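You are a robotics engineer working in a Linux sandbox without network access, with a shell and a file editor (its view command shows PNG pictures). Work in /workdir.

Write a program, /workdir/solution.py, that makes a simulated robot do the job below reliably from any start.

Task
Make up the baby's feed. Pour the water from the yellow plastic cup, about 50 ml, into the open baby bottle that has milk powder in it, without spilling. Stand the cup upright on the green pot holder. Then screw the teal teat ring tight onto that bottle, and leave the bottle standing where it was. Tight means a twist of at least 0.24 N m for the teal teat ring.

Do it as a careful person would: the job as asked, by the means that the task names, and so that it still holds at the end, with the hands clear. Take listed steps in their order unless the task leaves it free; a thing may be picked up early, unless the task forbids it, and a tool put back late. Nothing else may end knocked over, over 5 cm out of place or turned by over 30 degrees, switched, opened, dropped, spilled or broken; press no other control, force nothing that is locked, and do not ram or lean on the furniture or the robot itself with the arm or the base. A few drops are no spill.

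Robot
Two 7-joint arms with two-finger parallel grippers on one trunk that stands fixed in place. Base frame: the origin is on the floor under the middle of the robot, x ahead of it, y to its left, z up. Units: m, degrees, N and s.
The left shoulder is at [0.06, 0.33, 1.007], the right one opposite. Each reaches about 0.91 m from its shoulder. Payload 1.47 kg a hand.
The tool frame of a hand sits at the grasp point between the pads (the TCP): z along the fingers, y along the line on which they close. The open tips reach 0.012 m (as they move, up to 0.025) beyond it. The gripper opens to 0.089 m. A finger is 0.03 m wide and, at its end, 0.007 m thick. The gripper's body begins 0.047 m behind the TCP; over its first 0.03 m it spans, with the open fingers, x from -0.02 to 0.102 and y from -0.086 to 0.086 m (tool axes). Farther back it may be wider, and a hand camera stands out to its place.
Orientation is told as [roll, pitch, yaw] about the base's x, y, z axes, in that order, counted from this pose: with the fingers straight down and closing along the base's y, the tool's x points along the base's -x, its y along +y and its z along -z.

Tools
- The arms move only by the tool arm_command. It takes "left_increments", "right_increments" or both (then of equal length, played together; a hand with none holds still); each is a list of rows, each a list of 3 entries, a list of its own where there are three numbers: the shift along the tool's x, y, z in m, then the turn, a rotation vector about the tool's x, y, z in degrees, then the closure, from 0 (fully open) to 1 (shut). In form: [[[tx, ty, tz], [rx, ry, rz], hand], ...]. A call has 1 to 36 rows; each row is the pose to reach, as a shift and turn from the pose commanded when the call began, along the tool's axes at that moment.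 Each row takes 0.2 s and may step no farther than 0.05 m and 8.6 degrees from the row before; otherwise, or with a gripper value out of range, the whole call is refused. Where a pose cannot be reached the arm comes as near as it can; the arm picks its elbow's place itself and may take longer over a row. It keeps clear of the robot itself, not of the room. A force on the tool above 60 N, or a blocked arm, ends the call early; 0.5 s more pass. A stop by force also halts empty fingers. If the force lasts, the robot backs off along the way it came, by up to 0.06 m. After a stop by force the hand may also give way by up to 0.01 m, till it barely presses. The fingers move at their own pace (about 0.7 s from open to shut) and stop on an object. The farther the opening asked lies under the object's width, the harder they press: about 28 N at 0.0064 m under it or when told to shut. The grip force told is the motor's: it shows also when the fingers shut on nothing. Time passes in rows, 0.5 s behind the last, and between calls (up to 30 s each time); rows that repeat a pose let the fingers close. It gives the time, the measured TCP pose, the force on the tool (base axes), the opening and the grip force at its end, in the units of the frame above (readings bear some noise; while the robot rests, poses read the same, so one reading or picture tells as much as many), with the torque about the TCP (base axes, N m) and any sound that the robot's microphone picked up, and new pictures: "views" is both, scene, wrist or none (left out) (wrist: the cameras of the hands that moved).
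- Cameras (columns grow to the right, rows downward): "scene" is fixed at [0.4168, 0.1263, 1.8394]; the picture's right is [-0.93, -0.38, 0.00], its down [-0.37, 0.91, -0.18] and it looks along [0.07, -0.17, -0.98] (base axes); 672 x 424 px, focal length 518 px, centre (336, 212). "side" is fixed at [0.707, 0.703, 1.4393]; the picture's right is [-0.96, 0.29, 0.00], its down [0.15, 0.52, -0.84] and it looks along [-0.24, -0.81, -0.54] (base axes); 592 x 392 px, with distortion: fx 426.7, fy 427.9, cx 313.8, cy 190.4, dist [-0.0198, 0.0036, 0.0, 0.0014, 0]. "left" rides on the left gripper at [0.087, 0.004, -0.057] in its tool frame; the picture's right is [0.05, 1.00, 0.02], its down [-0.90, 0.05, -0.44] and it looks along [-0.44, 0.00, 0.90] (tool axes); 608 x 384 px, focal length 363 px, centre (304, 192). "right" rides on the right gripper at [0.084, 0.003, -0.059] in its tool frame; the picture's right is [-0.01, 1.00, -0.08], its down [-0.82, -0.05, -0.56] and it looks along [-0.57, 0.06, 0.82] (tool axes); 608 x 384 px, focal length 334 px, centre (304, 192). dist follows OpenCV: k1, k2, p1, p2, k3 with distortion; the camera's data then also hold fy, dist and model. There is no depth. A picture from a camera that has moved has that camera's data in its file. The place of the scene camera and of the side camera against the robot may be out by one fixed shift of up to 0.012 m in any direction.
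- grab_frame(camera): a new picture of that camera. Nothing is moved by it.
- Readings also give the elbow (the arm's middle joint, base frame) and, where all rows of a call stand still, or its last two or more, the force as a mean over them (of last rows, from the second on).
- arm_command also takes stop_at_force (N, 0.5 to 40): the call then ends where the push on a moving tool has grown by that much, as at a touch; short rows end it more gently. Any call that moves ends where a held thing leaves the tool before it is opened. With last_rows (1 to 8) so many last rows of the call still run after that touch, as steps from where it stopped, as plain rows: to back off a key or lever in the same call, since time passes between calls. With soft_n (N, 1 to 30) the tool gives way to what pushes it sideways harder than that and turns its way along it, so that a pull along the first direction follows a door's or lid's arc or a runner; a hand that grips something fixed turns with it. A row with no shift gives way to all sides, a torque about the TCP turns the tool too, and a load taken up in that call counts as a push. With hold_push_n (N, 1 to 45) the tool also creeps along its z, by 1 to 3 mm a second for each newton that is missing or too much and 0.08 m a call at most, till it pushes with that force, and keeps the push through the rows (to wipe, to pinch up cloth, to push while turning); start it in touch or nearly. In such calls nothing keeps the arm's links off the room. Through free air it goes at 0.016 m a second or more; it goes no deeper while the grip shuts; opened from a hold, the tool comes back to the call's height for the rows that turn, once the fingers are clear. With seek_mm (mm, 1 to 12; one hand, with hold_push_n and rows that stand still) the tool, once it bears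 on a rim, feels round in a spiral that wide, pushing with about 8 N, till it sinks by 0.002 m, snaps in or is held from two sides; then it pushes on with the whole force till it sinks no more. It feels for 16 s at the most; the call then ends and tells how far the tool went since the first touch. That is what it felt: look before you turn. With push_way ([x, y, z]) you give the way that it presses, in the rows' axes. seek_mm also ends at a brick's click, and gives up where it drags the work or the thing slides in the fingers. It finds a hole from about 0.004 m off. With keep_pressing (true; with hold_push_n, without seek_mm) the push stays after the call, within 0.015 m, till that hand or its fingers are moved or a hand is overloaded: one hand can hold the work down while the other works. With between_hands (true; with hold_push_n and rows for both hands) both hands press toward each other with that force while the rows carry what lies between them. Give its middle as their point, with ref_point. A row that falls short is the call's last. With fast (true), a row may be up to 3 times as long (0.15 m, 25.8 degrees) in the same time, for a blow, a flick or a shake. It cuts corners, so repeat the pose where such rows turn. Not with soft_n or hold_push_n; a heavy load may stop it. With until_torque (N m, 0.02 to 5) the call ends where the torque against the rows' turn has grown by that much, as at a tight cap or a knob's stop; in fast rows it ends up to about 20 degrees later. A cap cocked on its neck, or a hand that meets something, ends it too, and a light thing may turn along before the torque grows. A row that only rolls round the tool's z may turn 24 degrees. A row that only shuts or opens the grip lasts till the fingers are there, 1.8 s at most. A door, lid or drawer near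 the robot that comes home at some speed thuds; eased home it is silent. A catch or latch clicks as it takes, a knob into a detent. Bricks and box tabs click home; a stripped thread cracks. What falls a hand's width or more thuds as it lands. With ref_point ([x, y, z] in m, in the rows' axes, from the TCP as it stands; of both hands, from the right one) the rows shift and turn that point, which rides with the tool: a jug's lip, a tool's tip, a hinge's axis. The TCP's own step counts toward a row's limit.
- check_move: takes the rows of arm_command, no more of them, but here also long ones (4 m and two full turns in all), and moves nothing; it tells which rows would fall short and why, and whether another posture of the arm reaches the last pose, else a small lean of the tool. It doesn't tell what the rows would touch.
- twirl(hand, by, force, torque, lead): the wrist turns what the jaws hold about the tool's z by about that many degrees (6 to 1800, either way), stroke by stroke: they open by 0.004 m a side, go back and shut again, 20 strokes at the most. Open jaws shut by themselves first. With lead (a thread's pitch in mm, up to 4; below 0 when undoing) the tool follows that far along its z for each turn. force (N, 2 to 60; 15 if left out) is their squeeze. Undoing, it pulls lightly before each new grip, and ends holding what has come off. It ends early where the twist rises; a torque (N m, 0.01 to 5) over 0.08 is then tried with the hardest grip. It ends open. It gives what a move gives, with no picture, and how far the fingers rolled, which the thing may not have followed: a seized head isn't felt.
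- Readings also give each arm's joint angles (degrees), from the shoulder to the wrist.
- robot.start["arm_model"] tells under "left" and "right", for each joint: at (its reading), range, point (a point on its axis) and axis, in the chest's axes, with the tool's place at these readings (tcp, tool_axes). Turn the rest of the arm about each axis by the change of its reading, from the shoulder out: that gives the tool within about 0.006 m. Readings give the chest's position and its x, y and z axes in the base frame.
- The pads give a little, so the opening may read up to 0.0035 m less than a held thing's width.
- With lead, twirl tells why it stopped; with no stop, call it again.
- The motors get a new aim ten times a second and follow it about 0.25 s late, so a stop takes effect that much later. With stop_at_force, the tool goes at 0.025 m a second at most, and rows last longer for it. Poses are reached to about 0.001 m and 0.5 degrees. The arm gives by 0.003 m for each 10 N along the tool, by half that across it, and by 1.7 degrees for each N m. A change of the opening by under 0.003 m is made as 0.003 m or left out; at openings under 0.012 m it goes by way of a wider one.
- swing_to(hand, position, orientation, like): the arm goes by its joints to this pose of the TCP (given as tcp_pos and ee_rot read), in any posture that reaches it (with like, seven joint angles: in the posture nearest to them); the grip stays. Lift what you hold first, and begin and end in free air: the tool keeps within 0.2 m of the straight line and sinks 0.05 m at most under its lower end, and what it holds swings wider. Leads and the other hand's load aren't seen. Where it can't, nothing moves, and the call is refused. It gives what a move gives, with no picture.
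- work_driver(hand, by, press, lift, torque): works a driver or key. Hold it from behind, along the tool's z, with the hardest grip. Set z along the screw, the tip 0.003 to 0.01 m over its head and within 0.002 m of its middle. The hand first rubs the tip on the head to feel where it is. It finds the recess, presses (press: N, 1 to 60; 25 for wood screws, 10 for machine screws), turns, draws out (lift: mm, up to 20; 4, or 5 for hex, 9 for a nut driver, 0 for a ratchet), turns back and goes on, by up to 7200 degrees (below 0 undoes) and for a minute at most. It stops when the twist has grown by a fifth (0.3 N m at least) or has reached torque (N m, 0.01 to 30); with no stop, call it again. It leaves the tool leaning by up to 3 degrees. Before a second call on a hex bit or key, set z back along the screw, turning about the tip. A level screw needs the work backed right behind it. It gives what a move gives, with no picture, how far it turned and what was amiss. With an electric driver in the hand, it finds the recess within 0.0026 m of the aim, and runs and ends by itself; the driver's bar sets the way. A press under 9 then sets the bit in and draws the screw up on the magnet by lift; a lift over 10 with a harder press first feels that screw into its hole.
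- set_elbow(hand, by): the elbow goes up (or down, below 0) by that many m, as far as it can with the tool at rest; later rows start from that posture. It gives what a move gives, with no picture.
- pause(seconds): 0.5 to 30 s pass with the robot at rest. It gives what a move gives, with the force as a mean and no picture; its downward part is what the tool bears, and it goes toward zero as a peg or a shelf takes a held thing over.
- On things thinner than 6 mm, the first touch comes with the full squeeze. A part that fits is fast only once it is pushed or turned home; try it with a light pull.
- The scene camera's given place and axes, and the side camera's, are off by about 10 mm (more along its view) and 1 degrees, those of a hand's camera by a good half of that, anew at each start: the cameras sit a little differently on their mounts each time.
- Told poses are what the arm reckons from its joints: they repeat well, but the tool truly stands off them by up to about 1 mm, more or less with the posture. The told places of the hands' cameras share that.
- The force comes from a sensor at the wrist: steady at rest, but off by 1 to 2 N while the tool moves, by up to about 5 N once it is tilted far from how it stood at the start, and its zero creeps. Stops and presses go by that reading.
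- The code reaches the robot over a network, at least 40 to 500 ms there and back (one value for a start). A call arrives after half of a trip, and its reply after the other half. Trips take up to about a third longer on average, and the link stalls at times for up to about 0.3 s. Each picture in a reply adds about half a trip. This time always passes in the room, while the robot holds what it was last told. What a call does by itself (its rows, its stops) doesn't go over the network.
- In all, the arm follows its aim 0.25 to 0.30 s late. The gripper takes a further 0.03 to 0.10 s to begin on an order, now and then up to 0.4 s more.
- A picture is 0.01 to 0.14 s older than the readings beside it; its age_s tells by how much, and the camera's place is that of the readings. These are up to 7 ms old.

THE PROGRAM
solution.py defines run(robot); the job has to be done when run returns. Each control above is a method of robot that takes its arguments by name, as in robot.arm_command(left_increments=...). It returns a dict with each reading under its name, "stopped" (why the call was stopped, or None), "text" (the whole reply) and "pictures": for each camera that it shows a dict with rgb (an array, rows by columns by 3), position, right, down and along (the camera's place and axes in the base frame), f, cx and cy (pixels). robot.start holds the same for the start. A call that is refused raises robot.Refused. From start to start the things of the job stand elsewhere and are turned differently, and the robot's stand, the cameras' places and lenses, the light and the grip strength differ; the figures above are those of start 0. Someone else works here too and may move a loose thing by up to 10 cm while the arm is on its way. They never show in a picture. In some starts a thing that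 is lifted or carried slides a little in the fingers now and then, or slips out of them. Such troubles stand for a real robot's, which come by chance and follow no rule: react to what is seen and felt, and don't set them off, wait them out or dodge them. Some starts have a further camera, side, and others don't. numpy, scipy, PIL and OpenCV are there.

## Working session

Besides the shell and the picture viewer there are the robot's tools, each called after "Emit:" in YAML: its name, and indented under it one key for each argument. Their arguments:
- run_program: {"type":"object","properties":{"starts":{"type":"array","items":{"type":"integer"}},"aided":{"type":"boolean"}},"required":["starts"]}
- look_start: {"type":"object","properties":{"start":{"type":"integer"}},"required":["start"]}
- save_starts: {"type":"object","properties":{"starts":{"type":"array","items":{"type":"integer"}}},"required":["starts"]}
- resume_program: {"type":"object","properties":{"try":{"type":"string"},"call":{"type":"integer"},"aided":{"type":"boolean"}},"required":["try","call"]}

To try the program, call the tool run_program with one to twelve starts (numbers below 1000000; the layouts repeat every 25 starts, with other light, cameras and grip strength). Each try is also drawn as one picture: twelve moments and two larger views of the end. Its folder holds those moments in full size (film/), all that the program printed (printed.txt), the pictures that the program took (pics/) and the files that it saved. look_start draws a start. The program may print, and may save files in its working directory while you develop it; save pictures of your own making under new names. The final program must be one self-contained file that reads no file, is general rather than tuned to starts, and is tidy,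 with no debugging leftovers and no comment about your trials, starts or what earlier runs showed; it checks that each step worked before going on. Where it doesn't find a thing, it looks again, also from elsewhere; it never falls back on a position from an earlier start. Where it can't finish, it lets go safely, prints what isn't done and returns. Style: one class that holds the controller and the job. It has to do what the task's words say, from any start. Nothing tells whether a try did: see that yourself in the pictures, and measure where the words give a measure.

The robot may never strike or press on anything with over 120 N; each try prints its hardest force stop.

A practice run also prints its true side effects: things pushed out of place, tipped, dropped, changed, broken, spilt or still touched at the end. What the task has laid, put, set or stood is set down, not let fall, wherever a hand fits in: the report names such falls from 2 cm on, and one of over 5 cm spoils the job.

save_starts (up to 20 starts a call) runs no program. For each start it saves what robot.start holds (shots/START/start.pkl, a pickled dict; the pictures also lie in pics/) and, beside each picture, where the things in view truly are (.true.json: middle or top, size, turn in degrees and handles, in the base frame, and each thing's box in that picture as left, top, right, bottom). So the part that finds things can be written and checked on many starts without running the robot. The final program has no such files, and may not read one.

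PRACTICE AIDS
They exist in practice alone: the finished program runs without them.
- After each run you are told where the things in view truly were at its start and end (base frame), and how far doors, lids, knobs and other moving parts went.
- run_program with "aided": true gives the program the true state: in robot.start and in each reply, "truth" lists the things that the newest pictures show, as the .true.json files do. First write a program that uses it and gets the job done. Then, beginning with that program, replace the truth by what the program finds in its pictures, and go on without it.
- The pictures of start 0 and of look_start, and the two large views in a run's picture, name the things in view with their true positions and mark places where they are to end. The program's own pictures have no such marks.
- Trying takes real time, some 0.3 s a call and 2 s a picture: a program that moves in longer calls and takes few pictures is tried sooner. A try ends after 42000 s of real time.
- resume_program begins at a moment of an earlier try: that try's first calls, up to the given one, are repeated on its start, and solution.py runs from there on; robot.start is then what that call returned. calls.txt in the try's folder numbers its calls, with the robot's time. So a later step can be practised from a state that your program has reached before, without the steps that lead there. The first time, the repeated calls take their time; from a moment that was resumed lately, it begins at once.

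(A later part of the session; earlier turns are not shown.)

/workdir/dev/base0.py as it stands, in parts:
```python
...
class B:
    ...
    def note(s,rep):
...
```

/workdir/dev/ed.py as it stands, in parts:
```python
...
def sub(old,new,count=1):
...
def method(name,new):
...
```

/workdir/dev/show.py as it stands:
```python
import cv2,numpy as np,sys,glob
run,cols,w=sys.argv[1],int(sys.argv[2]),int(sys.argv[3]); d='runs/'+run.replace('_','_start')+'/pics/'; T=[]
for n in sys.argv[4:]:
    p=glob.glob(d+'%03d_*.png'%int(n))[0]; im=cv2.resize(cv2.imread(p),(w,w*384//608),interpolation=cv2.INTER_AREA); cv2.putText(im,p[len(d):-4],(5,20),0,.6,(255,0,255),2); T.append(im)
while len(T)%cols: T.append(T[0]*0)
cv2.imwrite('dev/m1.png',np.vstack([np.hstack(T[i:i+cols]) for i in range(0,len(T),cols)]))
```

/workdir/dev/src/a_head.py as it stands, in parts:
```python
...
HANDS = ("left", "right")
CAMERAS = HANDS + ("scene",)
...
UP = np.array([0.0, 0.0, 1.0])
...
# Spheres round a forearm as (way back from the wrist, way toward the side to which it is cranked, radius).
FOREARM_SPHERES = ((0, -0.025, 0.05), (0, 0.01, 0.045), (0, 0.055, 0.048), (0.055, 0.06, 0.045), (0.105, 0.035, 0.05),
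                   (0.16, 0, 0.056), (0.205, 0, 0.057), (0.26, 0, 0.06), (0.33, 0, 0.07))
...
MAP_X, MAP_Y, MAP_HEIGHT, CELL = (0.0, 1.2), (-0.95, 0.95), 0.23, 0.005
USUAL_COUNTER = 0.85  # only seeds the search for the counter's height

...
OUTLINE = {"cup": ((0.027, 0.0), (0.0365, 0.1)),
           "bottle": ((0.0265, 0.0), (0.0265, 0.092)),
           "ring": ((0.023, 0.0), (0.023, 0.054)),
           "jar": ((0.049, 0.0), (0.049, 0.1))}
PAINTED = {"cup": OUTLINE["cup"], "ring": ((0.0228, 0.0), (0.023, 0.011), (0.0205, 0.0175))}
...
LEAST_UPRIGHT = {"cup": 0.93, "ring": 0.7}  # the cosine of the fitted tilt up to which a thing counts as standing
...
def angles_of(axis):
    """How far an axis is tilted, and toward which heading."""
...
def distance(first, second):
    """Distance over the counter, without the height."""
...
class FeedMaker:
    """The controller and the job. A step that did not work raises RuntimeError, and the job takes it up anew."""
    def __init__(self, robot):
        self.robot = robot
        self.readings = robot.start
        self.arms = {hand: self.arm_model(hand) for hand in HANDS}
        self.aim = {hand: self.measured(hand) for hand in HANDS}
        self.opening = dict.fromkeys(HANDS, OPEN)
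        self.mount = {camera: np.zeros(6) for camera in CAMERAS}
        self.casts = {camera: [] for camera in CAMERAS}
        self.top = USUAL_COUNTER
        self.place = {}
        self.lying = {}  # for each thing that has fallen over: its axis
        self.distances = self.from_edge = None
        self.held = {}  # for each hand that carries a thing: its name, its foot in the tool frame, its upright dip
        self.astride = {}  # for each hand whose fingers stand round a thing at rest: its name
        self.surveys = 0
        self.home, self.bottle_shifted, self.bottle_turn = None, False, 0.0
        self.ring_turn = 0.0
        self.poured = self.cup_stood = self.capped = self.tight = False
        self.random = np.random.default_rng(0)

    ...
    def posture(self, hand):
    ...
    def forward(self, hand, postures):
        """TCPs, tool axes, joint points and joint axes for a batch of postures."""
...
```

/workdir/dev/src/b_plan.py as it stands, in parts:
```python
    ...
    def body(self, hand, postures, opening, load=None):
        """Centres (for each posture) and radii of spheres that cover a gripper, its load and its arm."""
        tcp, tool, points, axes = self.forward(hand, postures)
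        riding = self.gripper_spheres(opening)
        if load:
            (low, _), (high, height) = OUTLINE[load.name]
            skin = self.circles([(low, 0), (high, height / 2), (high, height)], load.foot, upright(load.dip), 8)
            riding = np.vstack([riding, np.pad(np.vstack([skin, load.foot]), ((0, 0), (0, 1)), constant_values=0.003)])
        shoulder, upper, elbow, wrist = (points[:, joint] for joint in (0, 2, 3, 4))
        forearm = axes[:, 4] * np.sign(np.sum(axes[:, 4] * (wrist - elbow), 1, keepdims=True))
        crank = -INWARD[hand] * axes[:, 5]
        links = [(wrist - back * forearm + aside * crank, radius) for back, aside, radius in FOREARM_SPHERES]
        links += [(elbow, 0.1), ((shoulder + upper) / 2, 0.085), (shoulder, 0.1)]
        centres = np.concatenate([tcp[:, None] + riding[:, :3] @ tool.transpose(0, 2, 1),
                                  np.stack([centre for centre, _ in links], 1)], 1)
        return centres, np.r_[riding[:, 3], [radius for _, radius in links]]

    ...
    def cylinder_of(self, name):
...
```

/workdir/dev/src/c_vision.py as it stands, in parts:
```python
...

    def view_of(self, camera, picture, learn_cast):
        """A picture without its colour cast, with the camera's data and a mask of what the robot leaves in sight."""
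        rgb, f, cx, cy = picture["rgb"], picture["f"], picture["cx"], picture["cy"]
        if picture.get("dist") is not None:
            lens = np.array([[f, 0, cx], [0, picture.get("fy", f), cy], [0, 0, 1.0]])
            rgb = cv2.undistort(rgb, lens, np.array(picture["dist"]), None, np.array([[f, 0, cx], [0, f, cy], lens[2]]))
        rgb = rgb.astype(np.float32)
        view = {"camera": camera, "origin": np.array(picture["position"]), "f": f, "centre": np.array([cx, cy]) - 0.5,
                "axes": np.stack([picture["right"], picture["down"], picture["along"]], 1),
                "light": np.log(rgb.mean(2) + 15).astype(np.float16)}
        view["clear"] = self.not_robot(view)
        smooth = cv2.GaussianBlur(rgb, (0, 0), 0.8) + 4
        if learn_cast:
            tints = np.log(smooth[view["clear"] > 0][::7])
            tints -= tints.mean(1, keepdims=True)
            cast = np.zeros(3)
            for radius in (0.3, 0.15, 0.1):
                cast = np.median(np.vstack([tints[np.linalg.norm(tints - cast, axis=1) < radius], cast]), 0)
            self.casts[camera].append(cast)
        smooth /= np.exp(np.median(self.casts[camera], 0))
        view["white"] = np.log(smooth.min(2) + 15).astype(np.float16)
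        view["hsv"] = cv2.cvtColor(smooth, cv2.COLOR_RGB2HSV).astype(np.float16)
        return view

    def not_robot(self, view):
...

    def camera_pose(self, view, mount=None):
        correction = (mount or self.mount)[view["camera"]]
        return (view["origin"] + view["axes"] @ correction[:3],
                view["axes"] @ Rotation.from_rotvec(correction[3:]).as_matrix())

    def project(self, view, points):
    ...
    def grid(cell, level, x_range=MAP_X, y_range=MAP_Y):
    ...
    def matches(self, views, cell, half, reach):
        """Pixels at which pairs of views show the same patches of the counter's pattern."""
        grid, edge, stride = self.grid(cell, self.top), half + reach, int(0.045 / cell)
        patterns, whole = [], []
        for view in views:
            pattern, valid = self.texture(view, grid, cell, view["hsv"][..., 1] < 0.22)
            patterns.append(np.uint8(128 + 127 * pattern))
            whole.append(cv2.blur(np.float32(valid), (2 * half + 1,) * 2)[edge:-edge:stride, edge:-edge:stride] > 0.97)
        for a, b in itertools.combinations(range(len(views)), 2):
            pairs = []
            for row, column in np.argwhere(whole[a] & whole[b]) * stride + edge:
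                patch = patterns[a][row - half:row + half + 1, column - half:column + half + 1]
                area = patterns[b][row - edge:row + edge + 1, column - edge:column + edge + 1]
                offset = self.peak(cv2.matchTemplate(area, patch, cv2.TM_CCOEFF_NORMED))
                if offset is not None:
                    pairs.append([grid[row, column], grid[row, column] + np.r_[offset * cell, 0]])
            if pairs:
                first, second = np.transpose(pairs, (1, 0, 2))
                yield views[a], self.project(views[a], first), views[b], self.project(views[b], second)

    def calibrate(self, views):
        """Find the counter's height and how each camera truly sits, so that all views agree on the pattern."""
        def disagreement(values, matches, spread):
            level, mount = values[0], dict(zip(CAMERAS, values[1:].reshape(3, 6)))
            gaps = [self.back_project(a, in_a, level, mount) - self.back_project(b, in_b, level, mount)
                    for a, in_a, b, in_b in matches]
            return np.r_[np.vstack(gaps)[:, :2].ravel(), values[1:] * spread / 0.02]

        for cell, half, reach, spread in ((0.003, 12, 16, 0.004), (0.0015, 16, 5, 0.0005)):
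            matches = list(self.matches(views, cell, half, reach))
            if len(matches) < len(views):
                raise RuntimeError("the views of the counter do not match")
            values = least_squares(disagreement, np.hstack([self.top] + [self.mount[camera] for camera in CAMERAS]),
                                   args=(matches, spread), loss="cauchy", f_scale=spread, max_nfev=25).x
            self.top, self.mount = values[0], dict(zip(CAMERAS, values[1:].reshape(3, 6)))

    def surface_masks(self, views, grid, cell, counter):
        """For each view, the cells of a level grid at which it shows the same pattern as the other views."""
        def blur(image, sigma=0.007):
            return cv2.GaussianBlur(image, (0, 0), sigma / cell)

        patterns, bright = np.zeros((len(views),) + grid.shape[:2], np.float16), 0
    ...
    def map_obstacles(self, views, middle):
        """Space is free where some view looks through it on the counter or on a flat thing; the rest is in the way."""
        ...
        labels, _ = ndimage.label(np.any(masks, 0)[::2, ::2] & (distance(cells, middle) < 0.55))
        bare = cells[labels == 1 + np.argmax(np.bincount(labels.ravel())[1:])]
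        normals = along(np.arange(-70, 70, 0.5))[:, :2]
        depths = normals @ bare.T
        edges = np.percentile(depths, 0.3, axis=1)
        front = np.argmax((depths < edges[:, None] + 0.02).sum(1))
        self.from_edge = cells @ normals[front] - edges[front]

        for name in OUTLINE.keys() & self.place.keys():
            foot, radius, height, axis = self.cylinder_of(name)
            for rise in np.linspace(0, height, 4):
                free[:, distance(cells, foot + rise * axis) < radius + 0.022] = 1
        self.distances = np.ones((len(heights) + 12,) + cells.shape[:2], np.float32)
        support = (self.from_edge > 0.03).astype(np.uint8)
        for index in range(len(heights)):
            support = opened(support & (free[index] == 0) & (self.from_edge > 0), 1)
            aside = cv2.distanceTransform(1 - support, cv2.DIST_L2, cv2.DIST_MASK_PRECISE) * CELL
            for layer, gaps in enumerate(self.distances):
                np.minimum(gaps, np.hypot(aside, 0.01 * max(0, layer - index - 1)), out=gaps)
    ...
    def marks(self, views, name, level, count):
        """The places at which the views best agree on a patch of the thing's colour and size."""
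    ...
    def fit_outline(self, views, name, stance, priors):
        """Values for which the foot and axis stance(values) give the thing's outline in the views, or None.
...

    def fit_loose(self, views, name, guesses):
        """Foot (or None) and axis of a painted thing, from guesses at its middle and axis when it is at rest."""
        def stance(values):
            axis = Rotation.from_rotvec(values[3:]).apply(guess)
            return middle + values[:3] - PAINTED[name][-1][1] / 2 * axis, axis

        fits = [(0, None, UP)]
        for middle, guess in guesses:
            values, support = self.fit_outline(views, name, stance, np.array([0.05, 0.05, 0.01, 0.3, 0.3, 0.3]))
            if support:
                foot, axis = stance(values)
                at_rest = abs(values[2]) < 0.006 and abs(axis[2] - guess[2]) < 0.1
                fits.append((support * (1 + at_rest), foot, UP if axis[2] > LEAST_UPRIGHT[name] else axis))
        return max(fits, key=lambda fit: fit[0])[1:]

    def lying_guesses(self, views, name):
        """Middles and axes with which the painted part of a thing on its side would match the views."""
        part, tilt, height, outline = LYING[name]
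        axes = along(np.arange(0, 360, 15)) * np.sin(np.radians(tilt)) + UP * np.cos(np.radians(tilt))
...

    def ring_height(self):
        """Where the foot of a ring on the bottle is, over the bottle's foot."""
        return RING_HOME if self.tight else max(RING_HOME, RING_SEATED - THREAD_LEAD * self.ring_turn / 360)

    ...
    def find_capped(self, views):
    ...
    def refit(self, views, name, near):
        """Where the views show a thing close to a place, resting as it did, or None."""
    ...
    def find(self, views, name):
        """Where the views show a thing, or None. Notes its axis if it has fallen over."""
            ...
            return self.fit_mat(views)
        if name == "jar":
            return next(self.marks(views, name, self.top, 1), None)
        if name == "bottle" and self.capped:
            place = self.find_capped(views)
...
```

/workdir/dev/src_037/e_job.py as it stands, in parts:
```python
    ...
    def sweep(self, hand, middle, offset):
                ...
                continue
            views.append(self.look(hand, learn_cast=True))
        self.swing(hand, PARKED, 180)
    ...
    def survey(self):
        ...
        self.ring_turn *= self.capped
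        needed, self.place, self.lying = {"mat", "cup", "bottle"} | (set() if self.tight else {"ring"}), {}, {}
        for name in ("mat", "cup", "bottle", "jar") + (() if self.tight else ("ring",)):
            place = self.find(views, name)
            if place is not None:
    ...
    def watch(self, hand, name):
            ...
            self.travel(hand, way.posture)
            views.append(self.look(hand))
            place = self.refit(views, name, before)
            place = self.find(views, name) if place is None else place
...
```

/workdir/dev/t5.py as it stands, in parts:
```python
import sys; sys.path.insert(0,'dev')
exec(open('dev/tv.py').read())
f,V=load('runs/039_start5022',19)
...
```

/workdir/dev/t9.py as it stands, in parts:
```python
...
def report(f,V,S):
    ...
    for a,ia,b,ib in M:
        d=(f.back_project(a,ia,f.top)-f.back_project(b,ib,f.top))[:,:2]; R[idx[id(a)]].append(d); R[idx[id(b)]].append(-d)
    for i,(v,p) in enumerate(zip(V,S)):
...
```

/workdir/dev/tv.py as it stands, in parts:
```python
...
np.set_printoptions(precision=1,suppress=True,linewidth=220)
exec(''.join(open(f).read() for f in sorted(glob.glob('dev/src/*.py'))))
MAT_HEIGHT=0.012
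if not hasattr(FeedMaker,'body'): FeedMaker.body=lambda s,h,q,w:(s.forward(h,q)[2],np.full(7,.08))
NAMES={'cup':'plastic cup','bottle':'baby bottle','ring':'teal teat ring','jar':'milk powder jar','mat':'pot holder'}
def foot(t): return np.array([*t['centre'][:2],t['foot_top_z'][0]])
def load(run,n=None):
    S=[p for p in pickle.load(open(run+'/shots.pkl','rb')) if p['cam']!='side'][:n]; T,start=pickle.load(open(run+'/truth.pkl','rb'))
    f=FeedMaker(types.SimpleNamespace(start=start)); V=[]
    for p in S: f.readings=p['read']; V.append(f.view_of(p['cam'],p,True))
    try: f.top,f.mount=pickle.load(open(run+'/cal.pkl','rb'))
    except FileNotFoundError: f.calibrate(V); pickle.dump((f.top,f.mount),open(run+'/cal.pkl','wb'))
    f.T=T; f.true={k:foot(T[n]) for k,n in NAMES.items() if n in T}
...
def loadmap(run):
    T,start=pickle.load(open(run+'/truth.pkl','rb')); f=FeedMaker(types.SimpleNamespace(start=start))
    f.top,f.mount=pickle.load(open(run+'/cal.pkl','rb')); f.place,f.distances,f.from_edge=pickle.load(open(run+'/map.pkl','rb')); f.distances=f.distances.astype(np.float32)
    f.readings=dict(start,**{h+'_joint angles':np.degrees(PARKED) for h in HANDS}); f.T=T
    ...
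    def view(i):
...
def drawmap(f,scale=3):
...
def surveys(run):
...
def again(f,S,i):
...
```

```bash
cd /workdir && grep -n "back_project\|learn_cast\|mount" dev/src/*.py | cut -c1-150; python - <<'EOF'
import sys; sys.path.insert(0,'dev')
from ed import *
sub('''FOREARM_SPHERES = ((0, -0.025, 0.05), (0, 0.01, 0.045), (0, 0.055, 0.048), (0.055, 0.06, 0.045), (0.105, 0.035, 0.05),''',
    '''FOREARM_SPHERES = ((0, -0.02, 0.047), (0, 0.012, 0.044), (0, 0.048, 0.047), (0.055, 0.055, 0.044), (0.105, 0.035, 0.05),''')
sub('''        links += [(elbow, 0.1), ((shoulder + upper) / 2, 0.085), (shoulder, 0.1)]
''','''        links += [((wrist + tcp - 0.235 * tool[:, :, 2]) / 2, 0.046),
                  (elbow, 0.1), ((shoulder + upper) / 2, 0.085), (shoulder, 0.1)]
''')
sub('''        self.mount = {camera: np.zeros(6) for camera in CAMERAS}
''','''        self.mount = {camera: np.zeros(len(MOUNT_ERRORS)) for camera in CAMERAS}
''')
sub('''USUAL_COUNTER = 0.85''','''MOUNT_ERRORS = (0.02,) * 6 + (0.002,) * 6  # how far a camera's place and axes, and its arm's joints, are likely off
USUAL_COUNTER = 0.85''')
method('look','''
    def look(self, camera, overview=False):
        return self.view_of(camera, self.robot.grab_frame(camera=camera)["pictures"][camera], overview)
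''')
sub('''    def view_of(self, camera, picture, learn_cast):
        """A picture without its colour cast, with the camera's data and a mask of what the robot leaves in sight."""
''','''    def view_of(self, camera, picture, overview):
        """A picture without its colour cast, with the camera's data and a mask of what the robot leaves in sight.

        Overviews teach the cast and allow for the joints' errors. Close views share those errors with their hand.
        """
''')
sub('''        view["clear"] = self.not_robot(view)
''','''        view["clear"] = self.not_robot(view)
        view["levers"] = np.kron(np.eye(4, 2), view["axes"].T)  # the camera's shift and turn for each of its errors
        if overview and camera in HANDS:
            _, _, (points,), (axes,) = self.forward(camera, self.posture(camera))
            view["levers"][6:] = np.hstack([np.cross(axes, view["origin"] - points), axes])[:6]
''')
sub('        if learn_cast:\n','        if overview:\n')
import glob
for p in glob.glob('dev/src/*.py'):
    t=open(p).read(); open(p,'w').write(t.replace('learn_cast=True','overview=True'))
sub('''            views.append(self.look(hand))
            place = self.refit''','''            views.append(self.look(hand, overview=True))
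            place = self.refit''')
method('camera_pose','''
    def camera_pose(self, view):
        shift, turn = np.split(self.mount[view["camera"]] @ view["levers"], 2)
        return view["origin"] + shift, Rotation.from_rotvec(turn).as_matrix() @ view["axes"]
''')
method('back_project','')
sub('''        """Pixels at which pairs of views show the same patches of the counter's pattern."""
''','''        """For each patch of the counter's pattern that two views show: their numbers, and their rays to it."""
''')
sub('''        for a, b in itertools.combinations(range(len(views)), 2):
            pairs = []
''','''        origins, axes = map(np.array, zip(*map(self.camera_pose, views)))
        for a, b in itertools.combinations(range(len(views)), 2):
''')
sub('''                    pairs.append([grid[row, column], grid[row, column] + np.r_[offset * cell, 0]])
            if pairs:
                first, second = np.transpose(pairs, (1, 0, 2))
                yield views[a], self.project(views[a], first), views[b], self.project(views[b], second)
''','''                    in_a, in_b = grid[row, column], grid[row, column] + np.r_[offset * cell, 0]
                    yield (a, b), ((in_a - origins[a]) @ axes[a], (in_b - origins[b]) @ axes[b])
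''')
method('calibrate','''
    def calibrate(self, views):
        """Find the counter's height and how each camera truly sits, so that all views agree on the pattern."""
        def adopt(values):
            self.top, self.mount = values[0], dict(zip(CAMERAS, np.split(values[1:], len(CAMERAS))))

        def disagreement(values, pairs, rays, spread):
            adopt(values)
            origins, axes = (np.array(part)[pairs] for part in zip(*map(self.camera_pose, views)))
            ways = np.einsum("...ij,...j", axes, rays)
            spots = origins[..., :2] + ways[..., :2] * (self.top - origins[..., 2:]) / ways[..., 2:]
            return np.r_[(spots[:, 0] - spots[:, 1]).ravel(), spread * values[1:] / (MOUNT_ERRORS * len(CAMERAS))]

        for cell, half, reach, spread in ((0.003, 12, 16, 0.003), (0.0015, 16, 5, 0.0005)):
            matches = list(self.matches(views, cell, half, reach))
            if len(matches) < 10 * len(views):
                raise RuntimeError("the views of the counter do not match")
            pairs, rays = map(np.array, zip(*matches))
            adopt(least_squares(disagreement, np.hstack([self.top, *self.mount.values()]), args=(pairs, rays, spread),
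                                loss="cauchy", f_scale=spread, max_nfev=25).x)
''')
t=open('dev/tv.py').read()
t=t.replace("try: f.top,f.mount=pickle.load(open(run+'/cal.pkl','rb'))","try: f.top,f.mount=pickle.load(open(run+'/cal2.pkl','rb'))").replace("pickle.dump((f.top,f.mount),open(run+'/cal.pkl','wb'))","pickle.dump((f.top,f.mount),open(run+'/cal2.pkl','wb'))")
t=t.replace("f.top,f.mount=pickle.load(open(run+'/cal.pkl','rb')); f.place","f.top,f.mount=pickle.load(open(run+'/cal.pkl','rb')); f.mount={k:np.r_[v,[0]*6][:12] for k,v in f.mount.items()}; f.place")
open('dev/tv.py','w').write(t)
EOF
cat > dev/t11.py <<'EOF'
"old against new calibration on aided recordings"
import sys; sys.path.insert(0,'dev')
from tv import *
from multiprocessing import Pool
def errs(f,V,S,ov):
    e=[(f.top-f.true['bottle'][2])*1e3]
    for n in('cup','bottle','ring'):
        p=f.refit(V,n,np.r_[f.true[n][:2],f.top]); e.append(np.nan if p is None else distance(p,f.true[n])*1e3)
    i=next((i for i in range(19,len(S)-1) if S[i]['cam']=='scene' and 'pour' in S[i].get('tag',[])),None); w=np.nan
    if i:
        W=[]
        for p in S[i:i+2]: f.readings=p['read']; W.append(f.view_of(p['cam'],p,ov and p['cam']!='scene')); f.T.update({t['name']:t for t in p['truth']})
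        t=foot(f.T['baby bottle']); p=f.refit(W,'bottle',np.r_[t[:2],f.top]); w=np.nan if p is None else distance(p,t)*1e3
    return e+[w]
def one(run):
    try:
        t=time.time(); f,V=load(run,19); t=time.time()-t; S=pickle.load(open(run+'/shots.pkl','rb')); new=errs(f,V,S,True); m=f.mount
        f.top,o=pickle.load(open(run+'/cal.pkl','rb')); f.mount={k:np.r_[v,[0]*6] for k,v in o.items()}; old=errs(f,V,S,False)
        return run,np.r_[old,new,[1e3*np.linalg.norm(m[h][:3]-o[h][:3]) for h in HANDS],t]
    except Exception as e: return run,repr(e)
runs=[r[:-10] for r in sorted(glob.glob('runs/02[67]*/shots.pkl')+glob.glob('runs/03[59]*/shots.pkl'))]; R=[]
with Pool(2) as p:
    for r,e in p.imap(one,runs):
        if isinstance(e,str): print(r,e)
        else: R.append(e)
R=np.array(R); print(len(R),'top cup bottle ring watch | new | mount change l r, seconds'); np.set_printoptions(precision=2)
print('mean',np.nanmean(R,0)); print('rms ',np.sqrt(np.nanmean(R**2,0))); print('max ',np.nanmax(np.abs(R),0)); print('nan',np.isnan(R).sum(0))
EOF
OMP_NUM_THREADS=1 OPENBLAS_NUM_THREADS=1 timeout 575 python dev/t11.py
```

```text
dev/src/a_head.py:166:        self.mount = {camera: np.zeros(6) for camera in CAMERAS}
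dev/src/c_vision.py:3:    def look(self, camera, learn_cast=False):
dev/src/c_vision.py:4:        return self.view_of(camera, self.robot.grab_frame(camera=camera)["pictures"][camera], learn_cast)
dev/src/c_vision.py:6:    def view_of(self, camera, picture, learn_cast):
dev/src/c_vision.py:18:        if learn_cast:
dev/src/c_vision.py:46:    def camera_pose(self, view, mount=None):
dev/src/c_vision.py:47:        correction = (mount or self.mount)[view["camera"]]
dev/src/c_vision.py:56:    def back_project(self, view, pixels, level, mount=None):
dev/src/c_vision.py:57:        origin, axes = self.camera_pose(view, mount)
dev/src/c_vision.py:136:            level, mount = values[0], dict(zip(CAMERAS, values[1:].reshape(3, 6)))
dev/src/c_vision.py:137:            gaps = [self.back_project(a, in_a, level, mount) - self.back_project(b, in_b, level, mount)
dev/src/c_vision.py:145:            values = least_squares(disagreement, np.hstack([self.top] + [self.mount[camera] for camera in CAMERAS]),
dev/src/c_vision.py:147:            self.top, self.mount = values[0], dict(zip(CAMERAS, values[1:].reshape(3, 6)))
dev/src/e_job.py:15:            views.append(self.look(hand, learn_cast=True))
dev/src/e_job.py:23:        views = [self.look("scene", learn_cast=True)]
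runs/026_start1013 KeyError('levers')
runs/026_start1016 KeyError('levers')
runs/026_start1017 KeyError('levers')
runs/026_start1018 KeyError('levers')
runs/026_start1021 KeyError('levers')
runs/026_start1022 KeyError('levers')
runs/026_start1023 KeyError('levers')
runs/026_start1026 KeyError('levers')
runs/026_start1031 KeyError('levers')
runs/026_start1040 KeyError('levers')
runs/026_start1049 KeyError('levers')
runs/027_start1013 KeyError('levers')
runs/027_start1027 KeyError('levers')
runs/027_start1028 KeyError('levers')
runs/027_start1029 KeyError('levers')
runs/027_start1030 KeyError('levers')
runs/027_start1032 KeyError('levers')
runs/027_start1033 KeyError('levers')
runs/027_start1035 KeyError('levers')
runs/027_start1044 KeyError('levers')
runs/027_start1045 KeyError('levers')
runs/035_start2002 KeyError('levers')
runs/035_start2003 KeyError('levers')
runs/035_start2007 KeyError('levers')
runs/035_start2013 KeyError('levers')
runs/035_start2021 KeyError('levers')
runs/035_start2022 KeyError('levers')
runs/035_start2023 KeyError('levers')
runs/039_start5018 KeyError('levers')
runs/039_start5022 KeyError('levers')
0 top cup bottle ring watch | new | mount change l r, seconds
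mean nan
rms  nan/workdir/dev/t11.py:27: RuntimeWarning: Mean of empty slice
  print('mean',np.nanmean(R,0)); print('rms ',np.sqrt(np.nanmean(R**2,0))); print('max ',np.nanmax(np.abs(R),0)); print('nan',np.isnan(R).sum(0))
Traceback (most recent call last):
  File "/workdir/dev/t11.py", line 27, in <module>
    print('mean',np.nanmean(R,0)); print('rms ',np.sqrt(np.nanmean(R**2,0))); print('max ',np.nanmax(np.abs(R),0)); print('nan',np.isnan(R).sum(0))
                                                                                           ~~~~~~~~~^^^^^^^^^^^^^
ValueError: zero-size array to reduction operation fmax which has no identity
```

```bash
cd /workdir && python - <<'EOF'
import sys; sys.path.insert(0,'dev')
from ed import *
sub('''        view["clear"] = self.not_robot(view)
''','')
sub('''points), axes])[:6]
''','''points), axes])[:6]
        view["clear"] = self.not_robot(view)
''')
EOF
OMP_NUM_THREADS=1 OPENBLAS_NUM_THREADS=1 timeout 575 python dev/t11.py 2>&1 | tail -12
```

```text
30 top cup bottle ring watch | new | mount change l r, seconds
mean [-0.31  0.69  0.83  0.93  0.93  0.04  0.66  0.66  0.69  0.71  1.1   1.2   4.29]
rms  [0.85 0.79 1.   1.1  1.51 0.71 0.78 0.73 0.76 0.8  1.36 2.53 4.33]
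max  [ 2.05  1.65  2.35  2.53  6.99  1.83  1.91  1.48  1.45  1.58  3.2  12.93  5.72]
nan [0 0 0 0 0 0 0 0 0 0 0 0 0]
```

```bash
cd /workdir; python - <<'EOF'
import sys; sys.path.insert(0,'dev')
from ed import *
method('fit_loose','''
    def fit_loose(self, views, name, guesses):
        """Foot (or None) and axis of a painted thing, from guesses at its middle and axis when it rests on the flat.

        That it leans on something is believed only if this fits far better.
        """
        def stance(values):
            axis = Rotation.from_rotvec(values[3:]).apply(guess)
            return middle + values[:3] - PAINTED[name][-1][1] / 2 * axis, axis

        fits = [(0, None, UP)]
        for (middle, guess), (weight, rise, lean) in itertools.product(guesses, ((2, 0.001, 0.02), (1, 0.01, 0.3))):
            values, support = self.fit_outline(views, name, stance, np.array([0.05, 0.05, rise, lean, lean, 0.3]))
            if support:
                foot, axis = stance(values)
                fits.append((support * weight, foot, UP if axis[2] > LEAST_UPRIGHT[name] else axis))
        return max(fits, key=lambda fit: fit[0])[1:]
''')
sub('''        if name == "jar":
            return next(self.marks(views, name, self.top, 1), None)
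''','')
sub('''        needed, self.place, self.lying = {"mat", "cup", "bottle"} | (set() if self.tight else {"ring"}), {}, {}
        for name in ("mat", "cup", "bottle", "jar") + (() if self.tight else ("ring",)):
''','''        needed, self.place, self.lying = ["mat", "cup", "bottle"] + ([] if self.tight else ["ring"]), {}, {}
        for name in needed:
''')
sub('''        for name in OUTLINE.keys() & self.place.keys():
            foot, radius, height, axis = self.cylinder_of(name)
''','''        self.find_jar(views, free[np.searchsorted(heights, 0.165)])
        for name in OUTLINE.keys() & self.place.keys():
            foot, radius, height, axis = self.cylinder_of(name)
''')
sub('''    def ring_height(self):
''','''    def find_jar(self, views, free_above):
        """Note the powder jar, whose clear top the views look through: a cream patch on nothing tall or known."""
        for place in self.marks(views, "jar", self.top, 3):
            low = free_above[distance(self.grid(CELL, 0), place) < OUTLINE["jar"][0][0]].mean() > 0.5
            if low and all(distance(place, other) > 0.06 for other in self.place.values()):
                self.place["jar"] = place
                return

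    def ring_height(self):
''')
EOF
cat > dev/t12.py <<'EOF'
"all recorded surveys through the present vision code"
import sys; sys.path.insert(0,'dev')
from tv import *
from multiprocessing import Pool
import traceback
def one(run):
    out=[]
    try:
        f,V=load(run,19); del V; S,I=surveys(run)
        for k,i in enumerate(I):
            W=again(f,S,i); t=time.time(); f.calibrate(W); f.place,f.lying={},{}; f.capped=f.tight=False
            if k:
                rb=f.T.get('baby bottle',{}); f.tight=rb.get('tilt',0)>45; f.capped=f.tight or f.find_capped(W) is not None
            for n in('mat','cup','bottle')+(() if f.capped else ('ring',)):
                p=f.find(W,n)
                if p is not None: f.place[n]=p
            fj=FeedMaker.find_jar; note=[]
            def spy(v,free):
                note.extend('%.2f'%free[distance(f.grid(CELL,0),p)<.049].mean() for p in f.marks(v,'jar',f.top,3)); fj(f,v,free)
            f.find_jar=spy
            f.map_obstacles(W,np.mean([f.place[n] for n in('mat','ring') if n in f.place],0))
            if not k: pickle.dump((f.top,f.mount,f.place,f.distances.astype(np.float16),f.from_edge),open(run+'/map2.pkl','wb'))
            out.append('%s@%d '%(run[5:].replace('start',''),i)+' '.join(['MISSING '+n for n in('mat','cup','bottle','jar')+(() if f.capped else('ring',)) if n not in f.place]+['%s lies %.0f z%.0f'%(n,angles_of(a)[0],1e3*(f.place[n][2]-f.top)) for n,a in f.lying.items()]+['(%s truly %d)'%(n,f.T[N]['tilt']) for n,N in NAMES.items() if f.T.get(N,{}).get('tilt',0)>5]+['jar err %.0f'%(1e3*distance(f.place['jar'],f.true['jar']))] * ('jar' in f.place and 'jar' in f.true) if 'jar' in f.true and 'jar' in f.place else ['%s lies'%n for n in f.lying]+['jar %s'%(f.place.get('jar',np.zeros(3))[:2]*1e3).astype(int)])+'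 '+'/'.join(note)+' %.0fs'%(time.time()-t))
    except Exception as e: out.append(run+traceback.format_exc()[-300:])
    return '\n'.join(out)
runs=[r[:-10] for a in sys.argv[1:] for r in sorted(glob.glob('runs/%s*/shots.pkl'%a))]
with Pool(2) as p:
    for r in p.imap(one,runs): print(r,flush=True)
EOF
OMP_NUM_THREADS=1 OPENBLAS_NUM_THREADS=1 python dev/t12.py 039 026 027 028 029 031 032 034 035 > dev/t12.txt 2>&1; wc -l dev/t12.txt
```

```text
Still running in the background as job /tmp/bash_jobs.1000/5396e7e564b0 (pid 12122).
```

```bash
cd /workdir && cat dev/t12.txt | cut -c1-130; cat dev/mock3.py; cat dev/scen.py; cat dev/exp_rec.py; grep -n "lay" dev/exp_rec_old.py | cut -c1-260
```

```text
039_5018@0 jar err 8 1.00/0.03/0.00 18s
039_5018@45 jar err 4 0.05/1.00/0.00 14s
039_5022@0 jar err 4 1.00/0.99/0.89 20s
039_5022@35 ring lies 116 z27 (ring truly 117) jar err 8 1.00/0.96/1.00 19s
026_1013@0 jar err 8 1.00/1.00/0.00 19s
026_1013@36 ring lies 116 z27 (ring truly 117) jar err 8 1.00/1.00/0.00 19s
026_1013@55 ring lies 116 z27 (ring truly 117) jar err 8 1.00/1.00/0.32 20s
026_1016@0 jar err 539 1.00/0.24/0.90 18s
026_1017@0 jar err 4 1.00/1.00/1.00 19s
026_1018@0 jar err 4 1.00/1.00/1.00 15s
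026_1021@0 jar err 7 1.00/0.13/0.00 20s
026_1022@0 jar err 4 1.00/0.37/0.00 20s
026_1023@0 jar err 9 1.00/0.00/0.00 18s
026_1026@0 jar err 5 1.00/1.00/1.00 20s
026_1031@0 jar err 4 0.96/0.16/0.00 18s
026_1040@0 jar err 5 1.00/0.30/0.00 19s
026_1049@0 jar err 13 1.00/0.14/0.58 15s
027_1013@0 jar err 8 1.00/1.00/0.00 18s
027_1027@0 jar err 7 1.00/0.42/1.00 18s
027_1028@0 jar err 2 1.00/0.88/0.00 20s
027_1029@0 jar err 10 1.00/0.97/0.40 20s
027_1030@0 jar err 7 1.00/0.96/1.00 20s
027_1032@0 jar err 8 1.00/0.65/0.00 20s
027_1033@0 jar err 5 1.00/1.00/1.00 19s
027_1035@0 jar err 7 1.00/0.42/0.00 17s
027_1044@0 jar err 7 1.00/0.00/0.27 20s
027_1045@0 jar err 10 1.00/0.21/1.00 19s
028_1021@0 jar err 7 1.00/0.18/0.00 19s
028_1021@22 jar err 4 1.00/0.13/0.00 24s
028_1023@0 jar err 9 1.00/0.00/1.00 21s
028_1023@23 jar err 5 1.00/0.18/1.00 23s
028_1023@62 jar err 3 1.00/0.13/0.94 22s
028_1028@0 jar err 2 1.00/0.88/0.00 24s
028_1028@22 ring lies 116 z28 (ring truly 117) jar err 2 0.98/0.92/1.00 21s
028_1028@46 ring lies 115 z27 (ring truly 117) jar err 7 0.90/0.89/1.00 21s
028_1028@70 ring lies 115 z27 (ring truly 117) jar err 2 0.87/0.89/1.00 21s
028_1029@0 jar err 5 1.00/0.96/0.41 24s
028_1029@23 jar err 5 1.00/0.95/0.45 24s
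028_1029@64 jar err 5 1.00/0.94/0.45 22s
028_1029@98 jar err 6 1.00/0.97/0.38 21s
028_1030@0 jar err 7 1.00/0.96/1.00 22s
028_1030@22 jar err 6 1.00/0.92/1.00 20s
028_1031@0 jar err 4 0.97/0.14/0.00 19s
028_1031@22 ring lies 115 z26 (ring truly 116) jar err 4 0.80/0.16/0.37 25s
028_1031@49 ring lies 116 z27 (ring truly 116) jar err 5 0.91/0.00/0.25 22s
028_1031@73 ring lies 116 z27 (ring truly 116) jar err 4 0.94/0.00/0.70 16s
028_1032@0 jar err 8 1.00/0.77/0.00 26s
028_1032@22 ring lies 116 z27 (ring truly 117) jar err 3 1.00/0.64/0.00 22s
028_1032@46 ring lies 117 z28 (ring truly 117) jar err 6 1.00/0.39/0.00 20s
028_1032@69 ring lies 117 z28 (ring truly 117) jar err 6 1.00/0.67/1.00 19s
028_1033@0 jar err 6 1.00/1.00/1.00 18s
028_1033@20 jar err 5 1.00/1.00/1.00 19s
028_1033@61 jar err 6 1.00/1.00/0.00 21s
028_1044@0 jar err 7 1.00/0.00/0.34 19s
028_1044@22 ring lies 116 z28 (ring truly 117) jar err 6 1.00/0.19/0.00 19s
028_1044@44 ring lies 116 z28 (ring truly 117) jar err 6 1.00/0.00/0.21 20s
028_1044@66 jar err 7 1.00/0.34/0.00 22s
028_1045@0 jar err 10 1.00/0.21/1.00 21s
028_1045@29 jar err 8 1.00/0.12/1.00 17s
028_1045@48 jar err 8 1.00/0.17/1.00 17s
028_1045@67 jar err 5 1.00/0.08/1.00 17s
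029_1016@0 jar err 539 1.00/0.25/0.89 21s
029_1018@0 jar err 4 1.00/1.00/1.00 18s
029_1018@22 ring lies 114 z27 (ring truly 117) jar err 4 1.00/1.00/1.00 15s
029_1028@0 jar err 2 1.00/0.89/0.00 21s
029_1028@22 ring lies 116 z27 (ring truly 117) jar err 7 0.89/0.95/1.00 18s
029_1029@0 jar err 10 1.00/0.96/0.38 21s
029_1029@23 jar err 5 1.00/0.97/0.38 21s
029_1029@63 jar err 5 1.00/0.97/0.39 21s
029_1031@0 jar err 4 0.96/0.15/0.00 20s
029_1031@22 ring lies 117 z27 (ring truly 116) jar err 4 0.83/0.19/0.27 19s
029_1032@0 jar err 6 1.00/0.76/0.00 27s
029_1032@22 MISSING ring jar err 5 1.00/1.00/0.31 22s
029_1032@41 MISSING ring jar err 6 1.00/1.00/0.00 23s
029_1032@60 MISSING ring jar err 6 1.00/0.97/0.29 24s
029_1035@0 jar err 7 1.00/0.42/0.00 23s
029_1035@22 ring lies 115 z28 (ring truly 117) jar err 7 1.00/0.39/0.98 22s
029_1044@0 jar err 9 1.00/0.00/0.29 27s
029_1044@22 ring lies 116 z28 (ring truly 117) jar err 6 1.00/0.23/0.00 25s
029_1045@0 jar err 8 1.00/0.20/1.00 26s
029_1045@29 jar err 8 1.00/0.25/1.00 21s
031_2002@0 jar [710  -4] 1.00/0.93/0.31 24s
031_2003@0 jar [830 -14] 1.00/1.00/0.34 24s
031_2004@0 jar [680  45] 1.00/1.00/0.34 21s
031_2005@0 jar [720 105] 1.00/0.20/0.97 20s
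031_2007@0 jar [775  25] 1.00/0.24/1.00 20s
031_2018@0 jar [ 590 -374] 1.00/1.00/1.00 16s
031_2021@0 jar [790 -54] 1.00/0.04/0.92 20s
031_2022@0 jar [605 -29] 1.00/0.73/1.00 20s
031_2023@0 jar [680   0] 1.00/0.00/0.98 20s
031_2024@0 jar [605 500] 1.00/0.23/0.96 18s
032_2008@0 jar [695 -89] 1.00/1.00/1.00 22s
032_2010@0 jar [710  60] 1.00/0.39/1.00 21s
032_2013@0 jar [705  -4] 1.00/0.34/1.00 20s
032_2019@0 jar [700  45] 1.00/0.92/0.29 21s
032_2020@0 jar [720  50] 1.00/0.16/1.00 21s
032_2026@0 jar [730 -44] 1.00/0.32/1.00 20s
032_2031@0 jar [535 470] 0.94/0.21/1.00 17s
032_2040@0 jar [680 115] 1.00/1.00/0.98 22s
032_2042@0 jar [780  75] 1.00/0.98/0.96 18s
032_2049@0 jar [605 500] 1.00/0.40/0.07 21s
032_2049@48 jar [610 495] 0.98/0.80/0.12 19s
034_2002@0 jar err 3 1.00/0.92/0.30 21s
034_2003@0 jar err 2 1.00/1.00/0.34 25s
034_2013@0 jar err 8 1.00/0.38/1.00 23s
"planning coverage for a lying cup / capped bottle"
import sys,glob; sys.path.insert(0,'dev')
from mock import *
name=sys.argv[1]; runs=sorted(glob.glob('runs/03[12]_start*'))[::2]; rng=np.random.default_rng(0); n=ok=0
for run in runs:
    f=loadmap(run); f.robot=Robot(f); f.readings=f.robot.rep(); f.aim={h:f.measured(h) for h in HANDS}; f.poured=True
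    if name=='bottle': f.tight=f.capped=True; del f.place['ring']; f.place['cup']=f.place['mat']; goal=f.place['bottle']; src=next(f.free_spots('bottle'))
    else: goal=f.place['mat']; src=f.place['bottle']
    for _ in range(999):
        c=src+(goal-src)*rng.uniform(0,.8)+rng.normal(0,.05,3); c[2]=f.top+LYING[name][2]; i,j=((c[:2]-[MAP_X[0],MAP_Y[0]])/CELL).astype(int)
        if f.room(c[None],[name])[0]>.075 and f.from_edge[i,j]>.05: break
    out=[]; t=time.time()
    for az in range(0,360,45):
        tl=np.radians(LYING[name][1]); a=along(az)*np.sin(tl)+UP*np.cos(tl); f.lying={name:a}; f.place[name]=c-.055*a
        w=f.plan_shift(name,goal); out.append('   -   ' if w is None else '%s%2d/%3.1f'%(w.hand[0],w.load.dip,w.cost)); n+=1; ok+=w is not None
    print(run[-4:],'%.2f'%min(f.polar(h,c)[1] for h in HANDS),'room%.2f'%f.room(c[None],[name])[0],*out,'%.0fs'%(time.time()-t),flush=True)
print(name,ok,n)
import sys,pickle,glob,numpy as np
S={}
for a in sys.argv[1:]:
    n,k=a.split('='); st=pickle.load(open(sorted(glob.glob(f'runs/*_start{n}/truth.pkl'))[-1],'rb'))[1]; S[tuple(np.round(st['left_tcp_pos'],4).tolist())]=k
assert len(S)==len(sys.argv)-1
open('solution.py','a').write(open('dev/exp_rec.py').read()+'\nSCEN=%r\n'%S)

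def experiment(f,spy):
    kind=SCEN.get(tuple(np.round(spy.start['left_tcp_pos'],4).tolist())); spy.log('SCENARIO',kind); print(kind); rng=np.random.default_rng(int(spy.start['left_tcp_pos'][0]*1e4)); done=[]
    def over(*a): raise StopAsyncIteration
    if kind=='cup': f.cap=over
    g=f.bring_over
    def bring_over(h,foot):
        L=f.held[h]
        if done or L.name!=kind or not (f.tight if kind=='bottle' else f.poured): return g(h,foot)
        done.append(1); pose,q,_=f.state(h); ways=[]
        for s in itertools.islice(f.free_spots(kind),14):
            if f.from_edge[int(s[0]/CELL),int((s[1]+.95)/CELL)]<.1: continue
            for hd in f.polar(h,s)[0]+np.arange(-160,161,40):
                end=np.r_[s+.064*UP,hd,0,L.dip+70]; ways.append([pose,np.r_[pose[:2],f.top+.2,pose[3:]],np.r_[s+.2*UP,f.polar(h,s)[0],0,80],shifted(end,.13*UP),end])
        c=f.trace_carry(h,q,ways,L)[1]+rng.uniform(0,4,len(ways))
        if np.isinf(c.min()): over()
        f.carry(h,np.array(ways[c.argmin()])); f.astride[h]=f.held.pop(h).name; f.grip(h,OPEN); spy.pause(seconds=1); raise RuntimeError('laid over')
    f.bring_over=bring_over
    m=f.map_obstacles
    def mapped(*a): m(*a); spy.log('LYING',{n:(angles_of(x),(f.place[n]+x*OUTLINE[n][1][1]/2-spy.T[NAMES[n]]['centre'])*1e3) for n,x in f.lying.items()})
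    f.map_obstacles=mapped
17:    if kind in('lay','drop'):
20:            p=f.aim[h].copy(); p[2]=f.top+(.04 if kind=='lay' else .09)
```

```bash
cd /workdir && sleep 270; tail -n +105 dev/t12.txt | cut -c1-130; cat runs/029_start1032/printed.txt; head -12 runs/029_start1032/log.txt | cut -c1-160; sed -n 1,40p dev/exp_rec_old.py | cut -c1-240; python - <<'EOF'
import sys; sys.path.insert(0,'dev')
from tv import *
run='runs/026_start1016'; f=loadmap(run); f.top,f.mount,f.place,f.distances,f.from_edge=pickle.load(open(run+'/map2.pkl','rb')); print(f.place['jar']*1e3,f.T['milk powder jar']['centre'])
A=drawmap(f,2); S,I=surveys('runs/029_start1032'); B=S[I[1]]['rgb'][:,:,::-1]; cv2.imwrite('dev/m1.png',np.hstack([A,cv2.resize(B,(760,480))]))
EOF
```

```text
034_2013@0 jar err 8 1.00/0.38/1.00 23s
034_2020@0 jar err 5 1.00/0.15/1.00 21s
034_2021@0 jar err 4 1.00/0.03/0.96 21s
034_2022@0 jar err 4 1.00/0.76/1.00 21s
034_2022@48 bottle lies 90 z25 (bottle truly 91) (ring truly 91) jar err 4 1.00/0.83/1.00 16s
034_2022@67 bottle lies 90 z25 (bottle truly 91) (ring truly 91) jar err 4 1.00/1.00/0.90 17s
034_2022@86 bottle lies 90 z25 (bottle truly 91) (ring truly 91) jar err 4 1.00/0.84/1.00 17s
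034_2026@0 jar err 1 1.00/0.34/1.00 20s
034_2026@48 bottle lies 90 z26 (bottle truly 90) (ring truly 90) jar err 8 1.00/1.00/0.98 17s
034_2040@0 jar err 1 1.00/1.00/0.98 22s
034_3007@0 jar err 5 1.00/0.99/0.27 22s
035_2002@0 jar err 3 1.00/0.94/0.31 18s
035_2002@48 bottle lies 90 z25 (bottle truly 91) (ring truly 91) jar err 6 1.00/0.96/0.03 17s
035_2003@0 jar err 2 1.00/1.00/0.34 21s
035_2003@29 cup lies 84 z28 (cup truly 85) jar err 2 1.00/1.00/0.00 21s
035_2007@0 jar err 3 1.00/0.32/1.00 20s
035_2007@29 cup lies 85 z29 (cup truly 85) jar err 3 1.00/0.99/0.99 20s
035_2013@0 jar err 8 1.00/0.41/1.00 20s
035_2013@29 cup lies 86 z29 (cup truly 85) jar err 8 1.00/1.00/0.41 20s
035_2021@0 jar err 4 1.00/0.06/0.94 20s
035_2021@29 cup lies 85 z29 (cup truly 85) jar err 4 0.99/0.03/0.00 22s
035_2022@0 jar err 4 1.00/0.76/1.00 20s
035_2022@48 bottle lies 90 z25 (bottle truly 91) (ring truly 91) jar err 4 1.00/0.92/1.00 17s
035_2023@0 jar err 12 1.00/0.00/0.98 20s
035_2023@29 cup lies 86 z30 (cup truly 85) jar err 9 1.00/0.00/0.99 19s
drop
Trouble: laid over
Trouble: not seen standing: ring
Trouble: not seen standing: ring
Trouble: not seen standing: ring
Not done: standing the cup on the pot holder, screwing the ring tight
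0 SCENARIO drop
58   map_obstacles top 0.8473 0.847 mat [651 253] [-1.3 -0.9] cup [580  91] [ 0.2 -0.4] bottle [ 514 -112] [-0.3  0.2] jar [770  25] [-5.  3.] ring [ 517 -199] 
58 grasp call 41 pic 19 ring right 0.6 [75.9  0.  62. ] [  1   4   6 132  41  39 -99]
78   refit ring pic 19 [ 0.2 -0.5] err [-1.  -1.3] q1.00
79   refit ring pic 20 [ 0.3 -0.3] err [-0.8 -1.5] q1.00
79   refit ring pic 20 [-0.1  0.1] err [-0.8 -1.5] q1.00
85   grasp w45.3
95 EXTRA {'heard': 'thud, thud'}
95 clear_hands call 55 pic 21
158   find ring None
158   map_obstacles top 0.8480 0.847 mat [651 253] [-1.1 -0.5] cup [580  91] [ 0.4 -0.3] bottle [ 515 -113] [ 0.1 -0.2] jar [770  20] [-5. -2.]
158 clear_hands call 100 pic 41

def experiment(f,spy):
    kind=SCEN[tuple(np.round(spy.start['left_tcp_pos'],4).tolist())]; spy.log('SCENARIO',kind); print(kind); rng=np.random.default_rng(int(spy.start['left_tcp_pos'][0]*1e4)); done=set()
    def once(k):
        if k in done: return False
        done.add(k); return True
    def over(*a): raise StopAsyncIteration
    def before(name,fn):
        g=getattr(f,name)
        def w(*a,**k): fn(*a); return g(*a,**k)
        setattr(f,name,w)
    def nopour(): f.poured=True; f.cup_on_mat=lambda:True
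    def displace(name,d):
        for a in rng.permutation(np.arange(0,360,15)):
            p=f.place[name]+d*along(a); i=((p[:2]-[MAP_X[0],MAP_Y[0]])/CELL).astype(int)
            if name=='mat' or f.room(p[None],[name])[0]>.06 and f.from_edge[i[0],i[1]]>.04: f.place[name]=p; spy.log('DISPLACED',name,a); return
    if kind in('lay','drop'):
        def pour():
            nopour(); spot=f.handier_spot('ring',lambda s:0 if f.from_edge[int(s[0]/CELL),int((s[1]+.95)/CELL)]>.12 else 2,np.inf); w=f.plan_shift('ring',spot); f.pick(w); f.bring_over(w.hand,spot); h=w.hand
            p=f.aim[h].copy(); p[2]=f.top+(.04 if kind=='lay' else .09)
            ways=[np.array([f.aim[h],shifted(f.aim[h],.04*UP),shifted(p,.03*UP)+[0,0,0,t,0,d-p[5]],p+[0,0,0,t,0,d-p[5]]]) for t in range(-90,91,30) for d in(22,)]
            c=f.trace(h,f.posture(h),ways,.045,ignore=['ring'])[1]+rng.uniform(0,2,len(ways)); assert np.isfinite(c.min())
            f.carry(h,ways[c.argmin()]); f.astride[h]=f.held.pop(h).name; f.grip(h,.085); spy.pause(seconds=1); raise RuntimeError('laid over')
        f.pour=pour; f.screw=over
    if kind=='moved':
        before('pour',lambda:once('c') and displace('cup',.07)); before('cap',lambda:once('r') and displace('ring',.06))
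        before('carry',lambda h,p:f.holder('cup') and once('b') and displace('bottle',.05)); before('stand_cup',lambda:once('m') and displace('mat',.06)); f.screw=over
    if kind=='screw':
        f.pour=nopour
        def stop(*a):
            if f.ring_turn>250 and once('s'): raise RuntimeError('fake stop')
        before('turn_ring',stop)
    if kind=='aside':
        def stop(k):
            if once(k): raise RuntimeError('fake stop '+k)
        before('watch',lambda *a:stop('w')); before('seat',lambda *a:stop('s')); f.screw=over
[580.  625.  842.4] [0.785, 0.126, 0.889]
```

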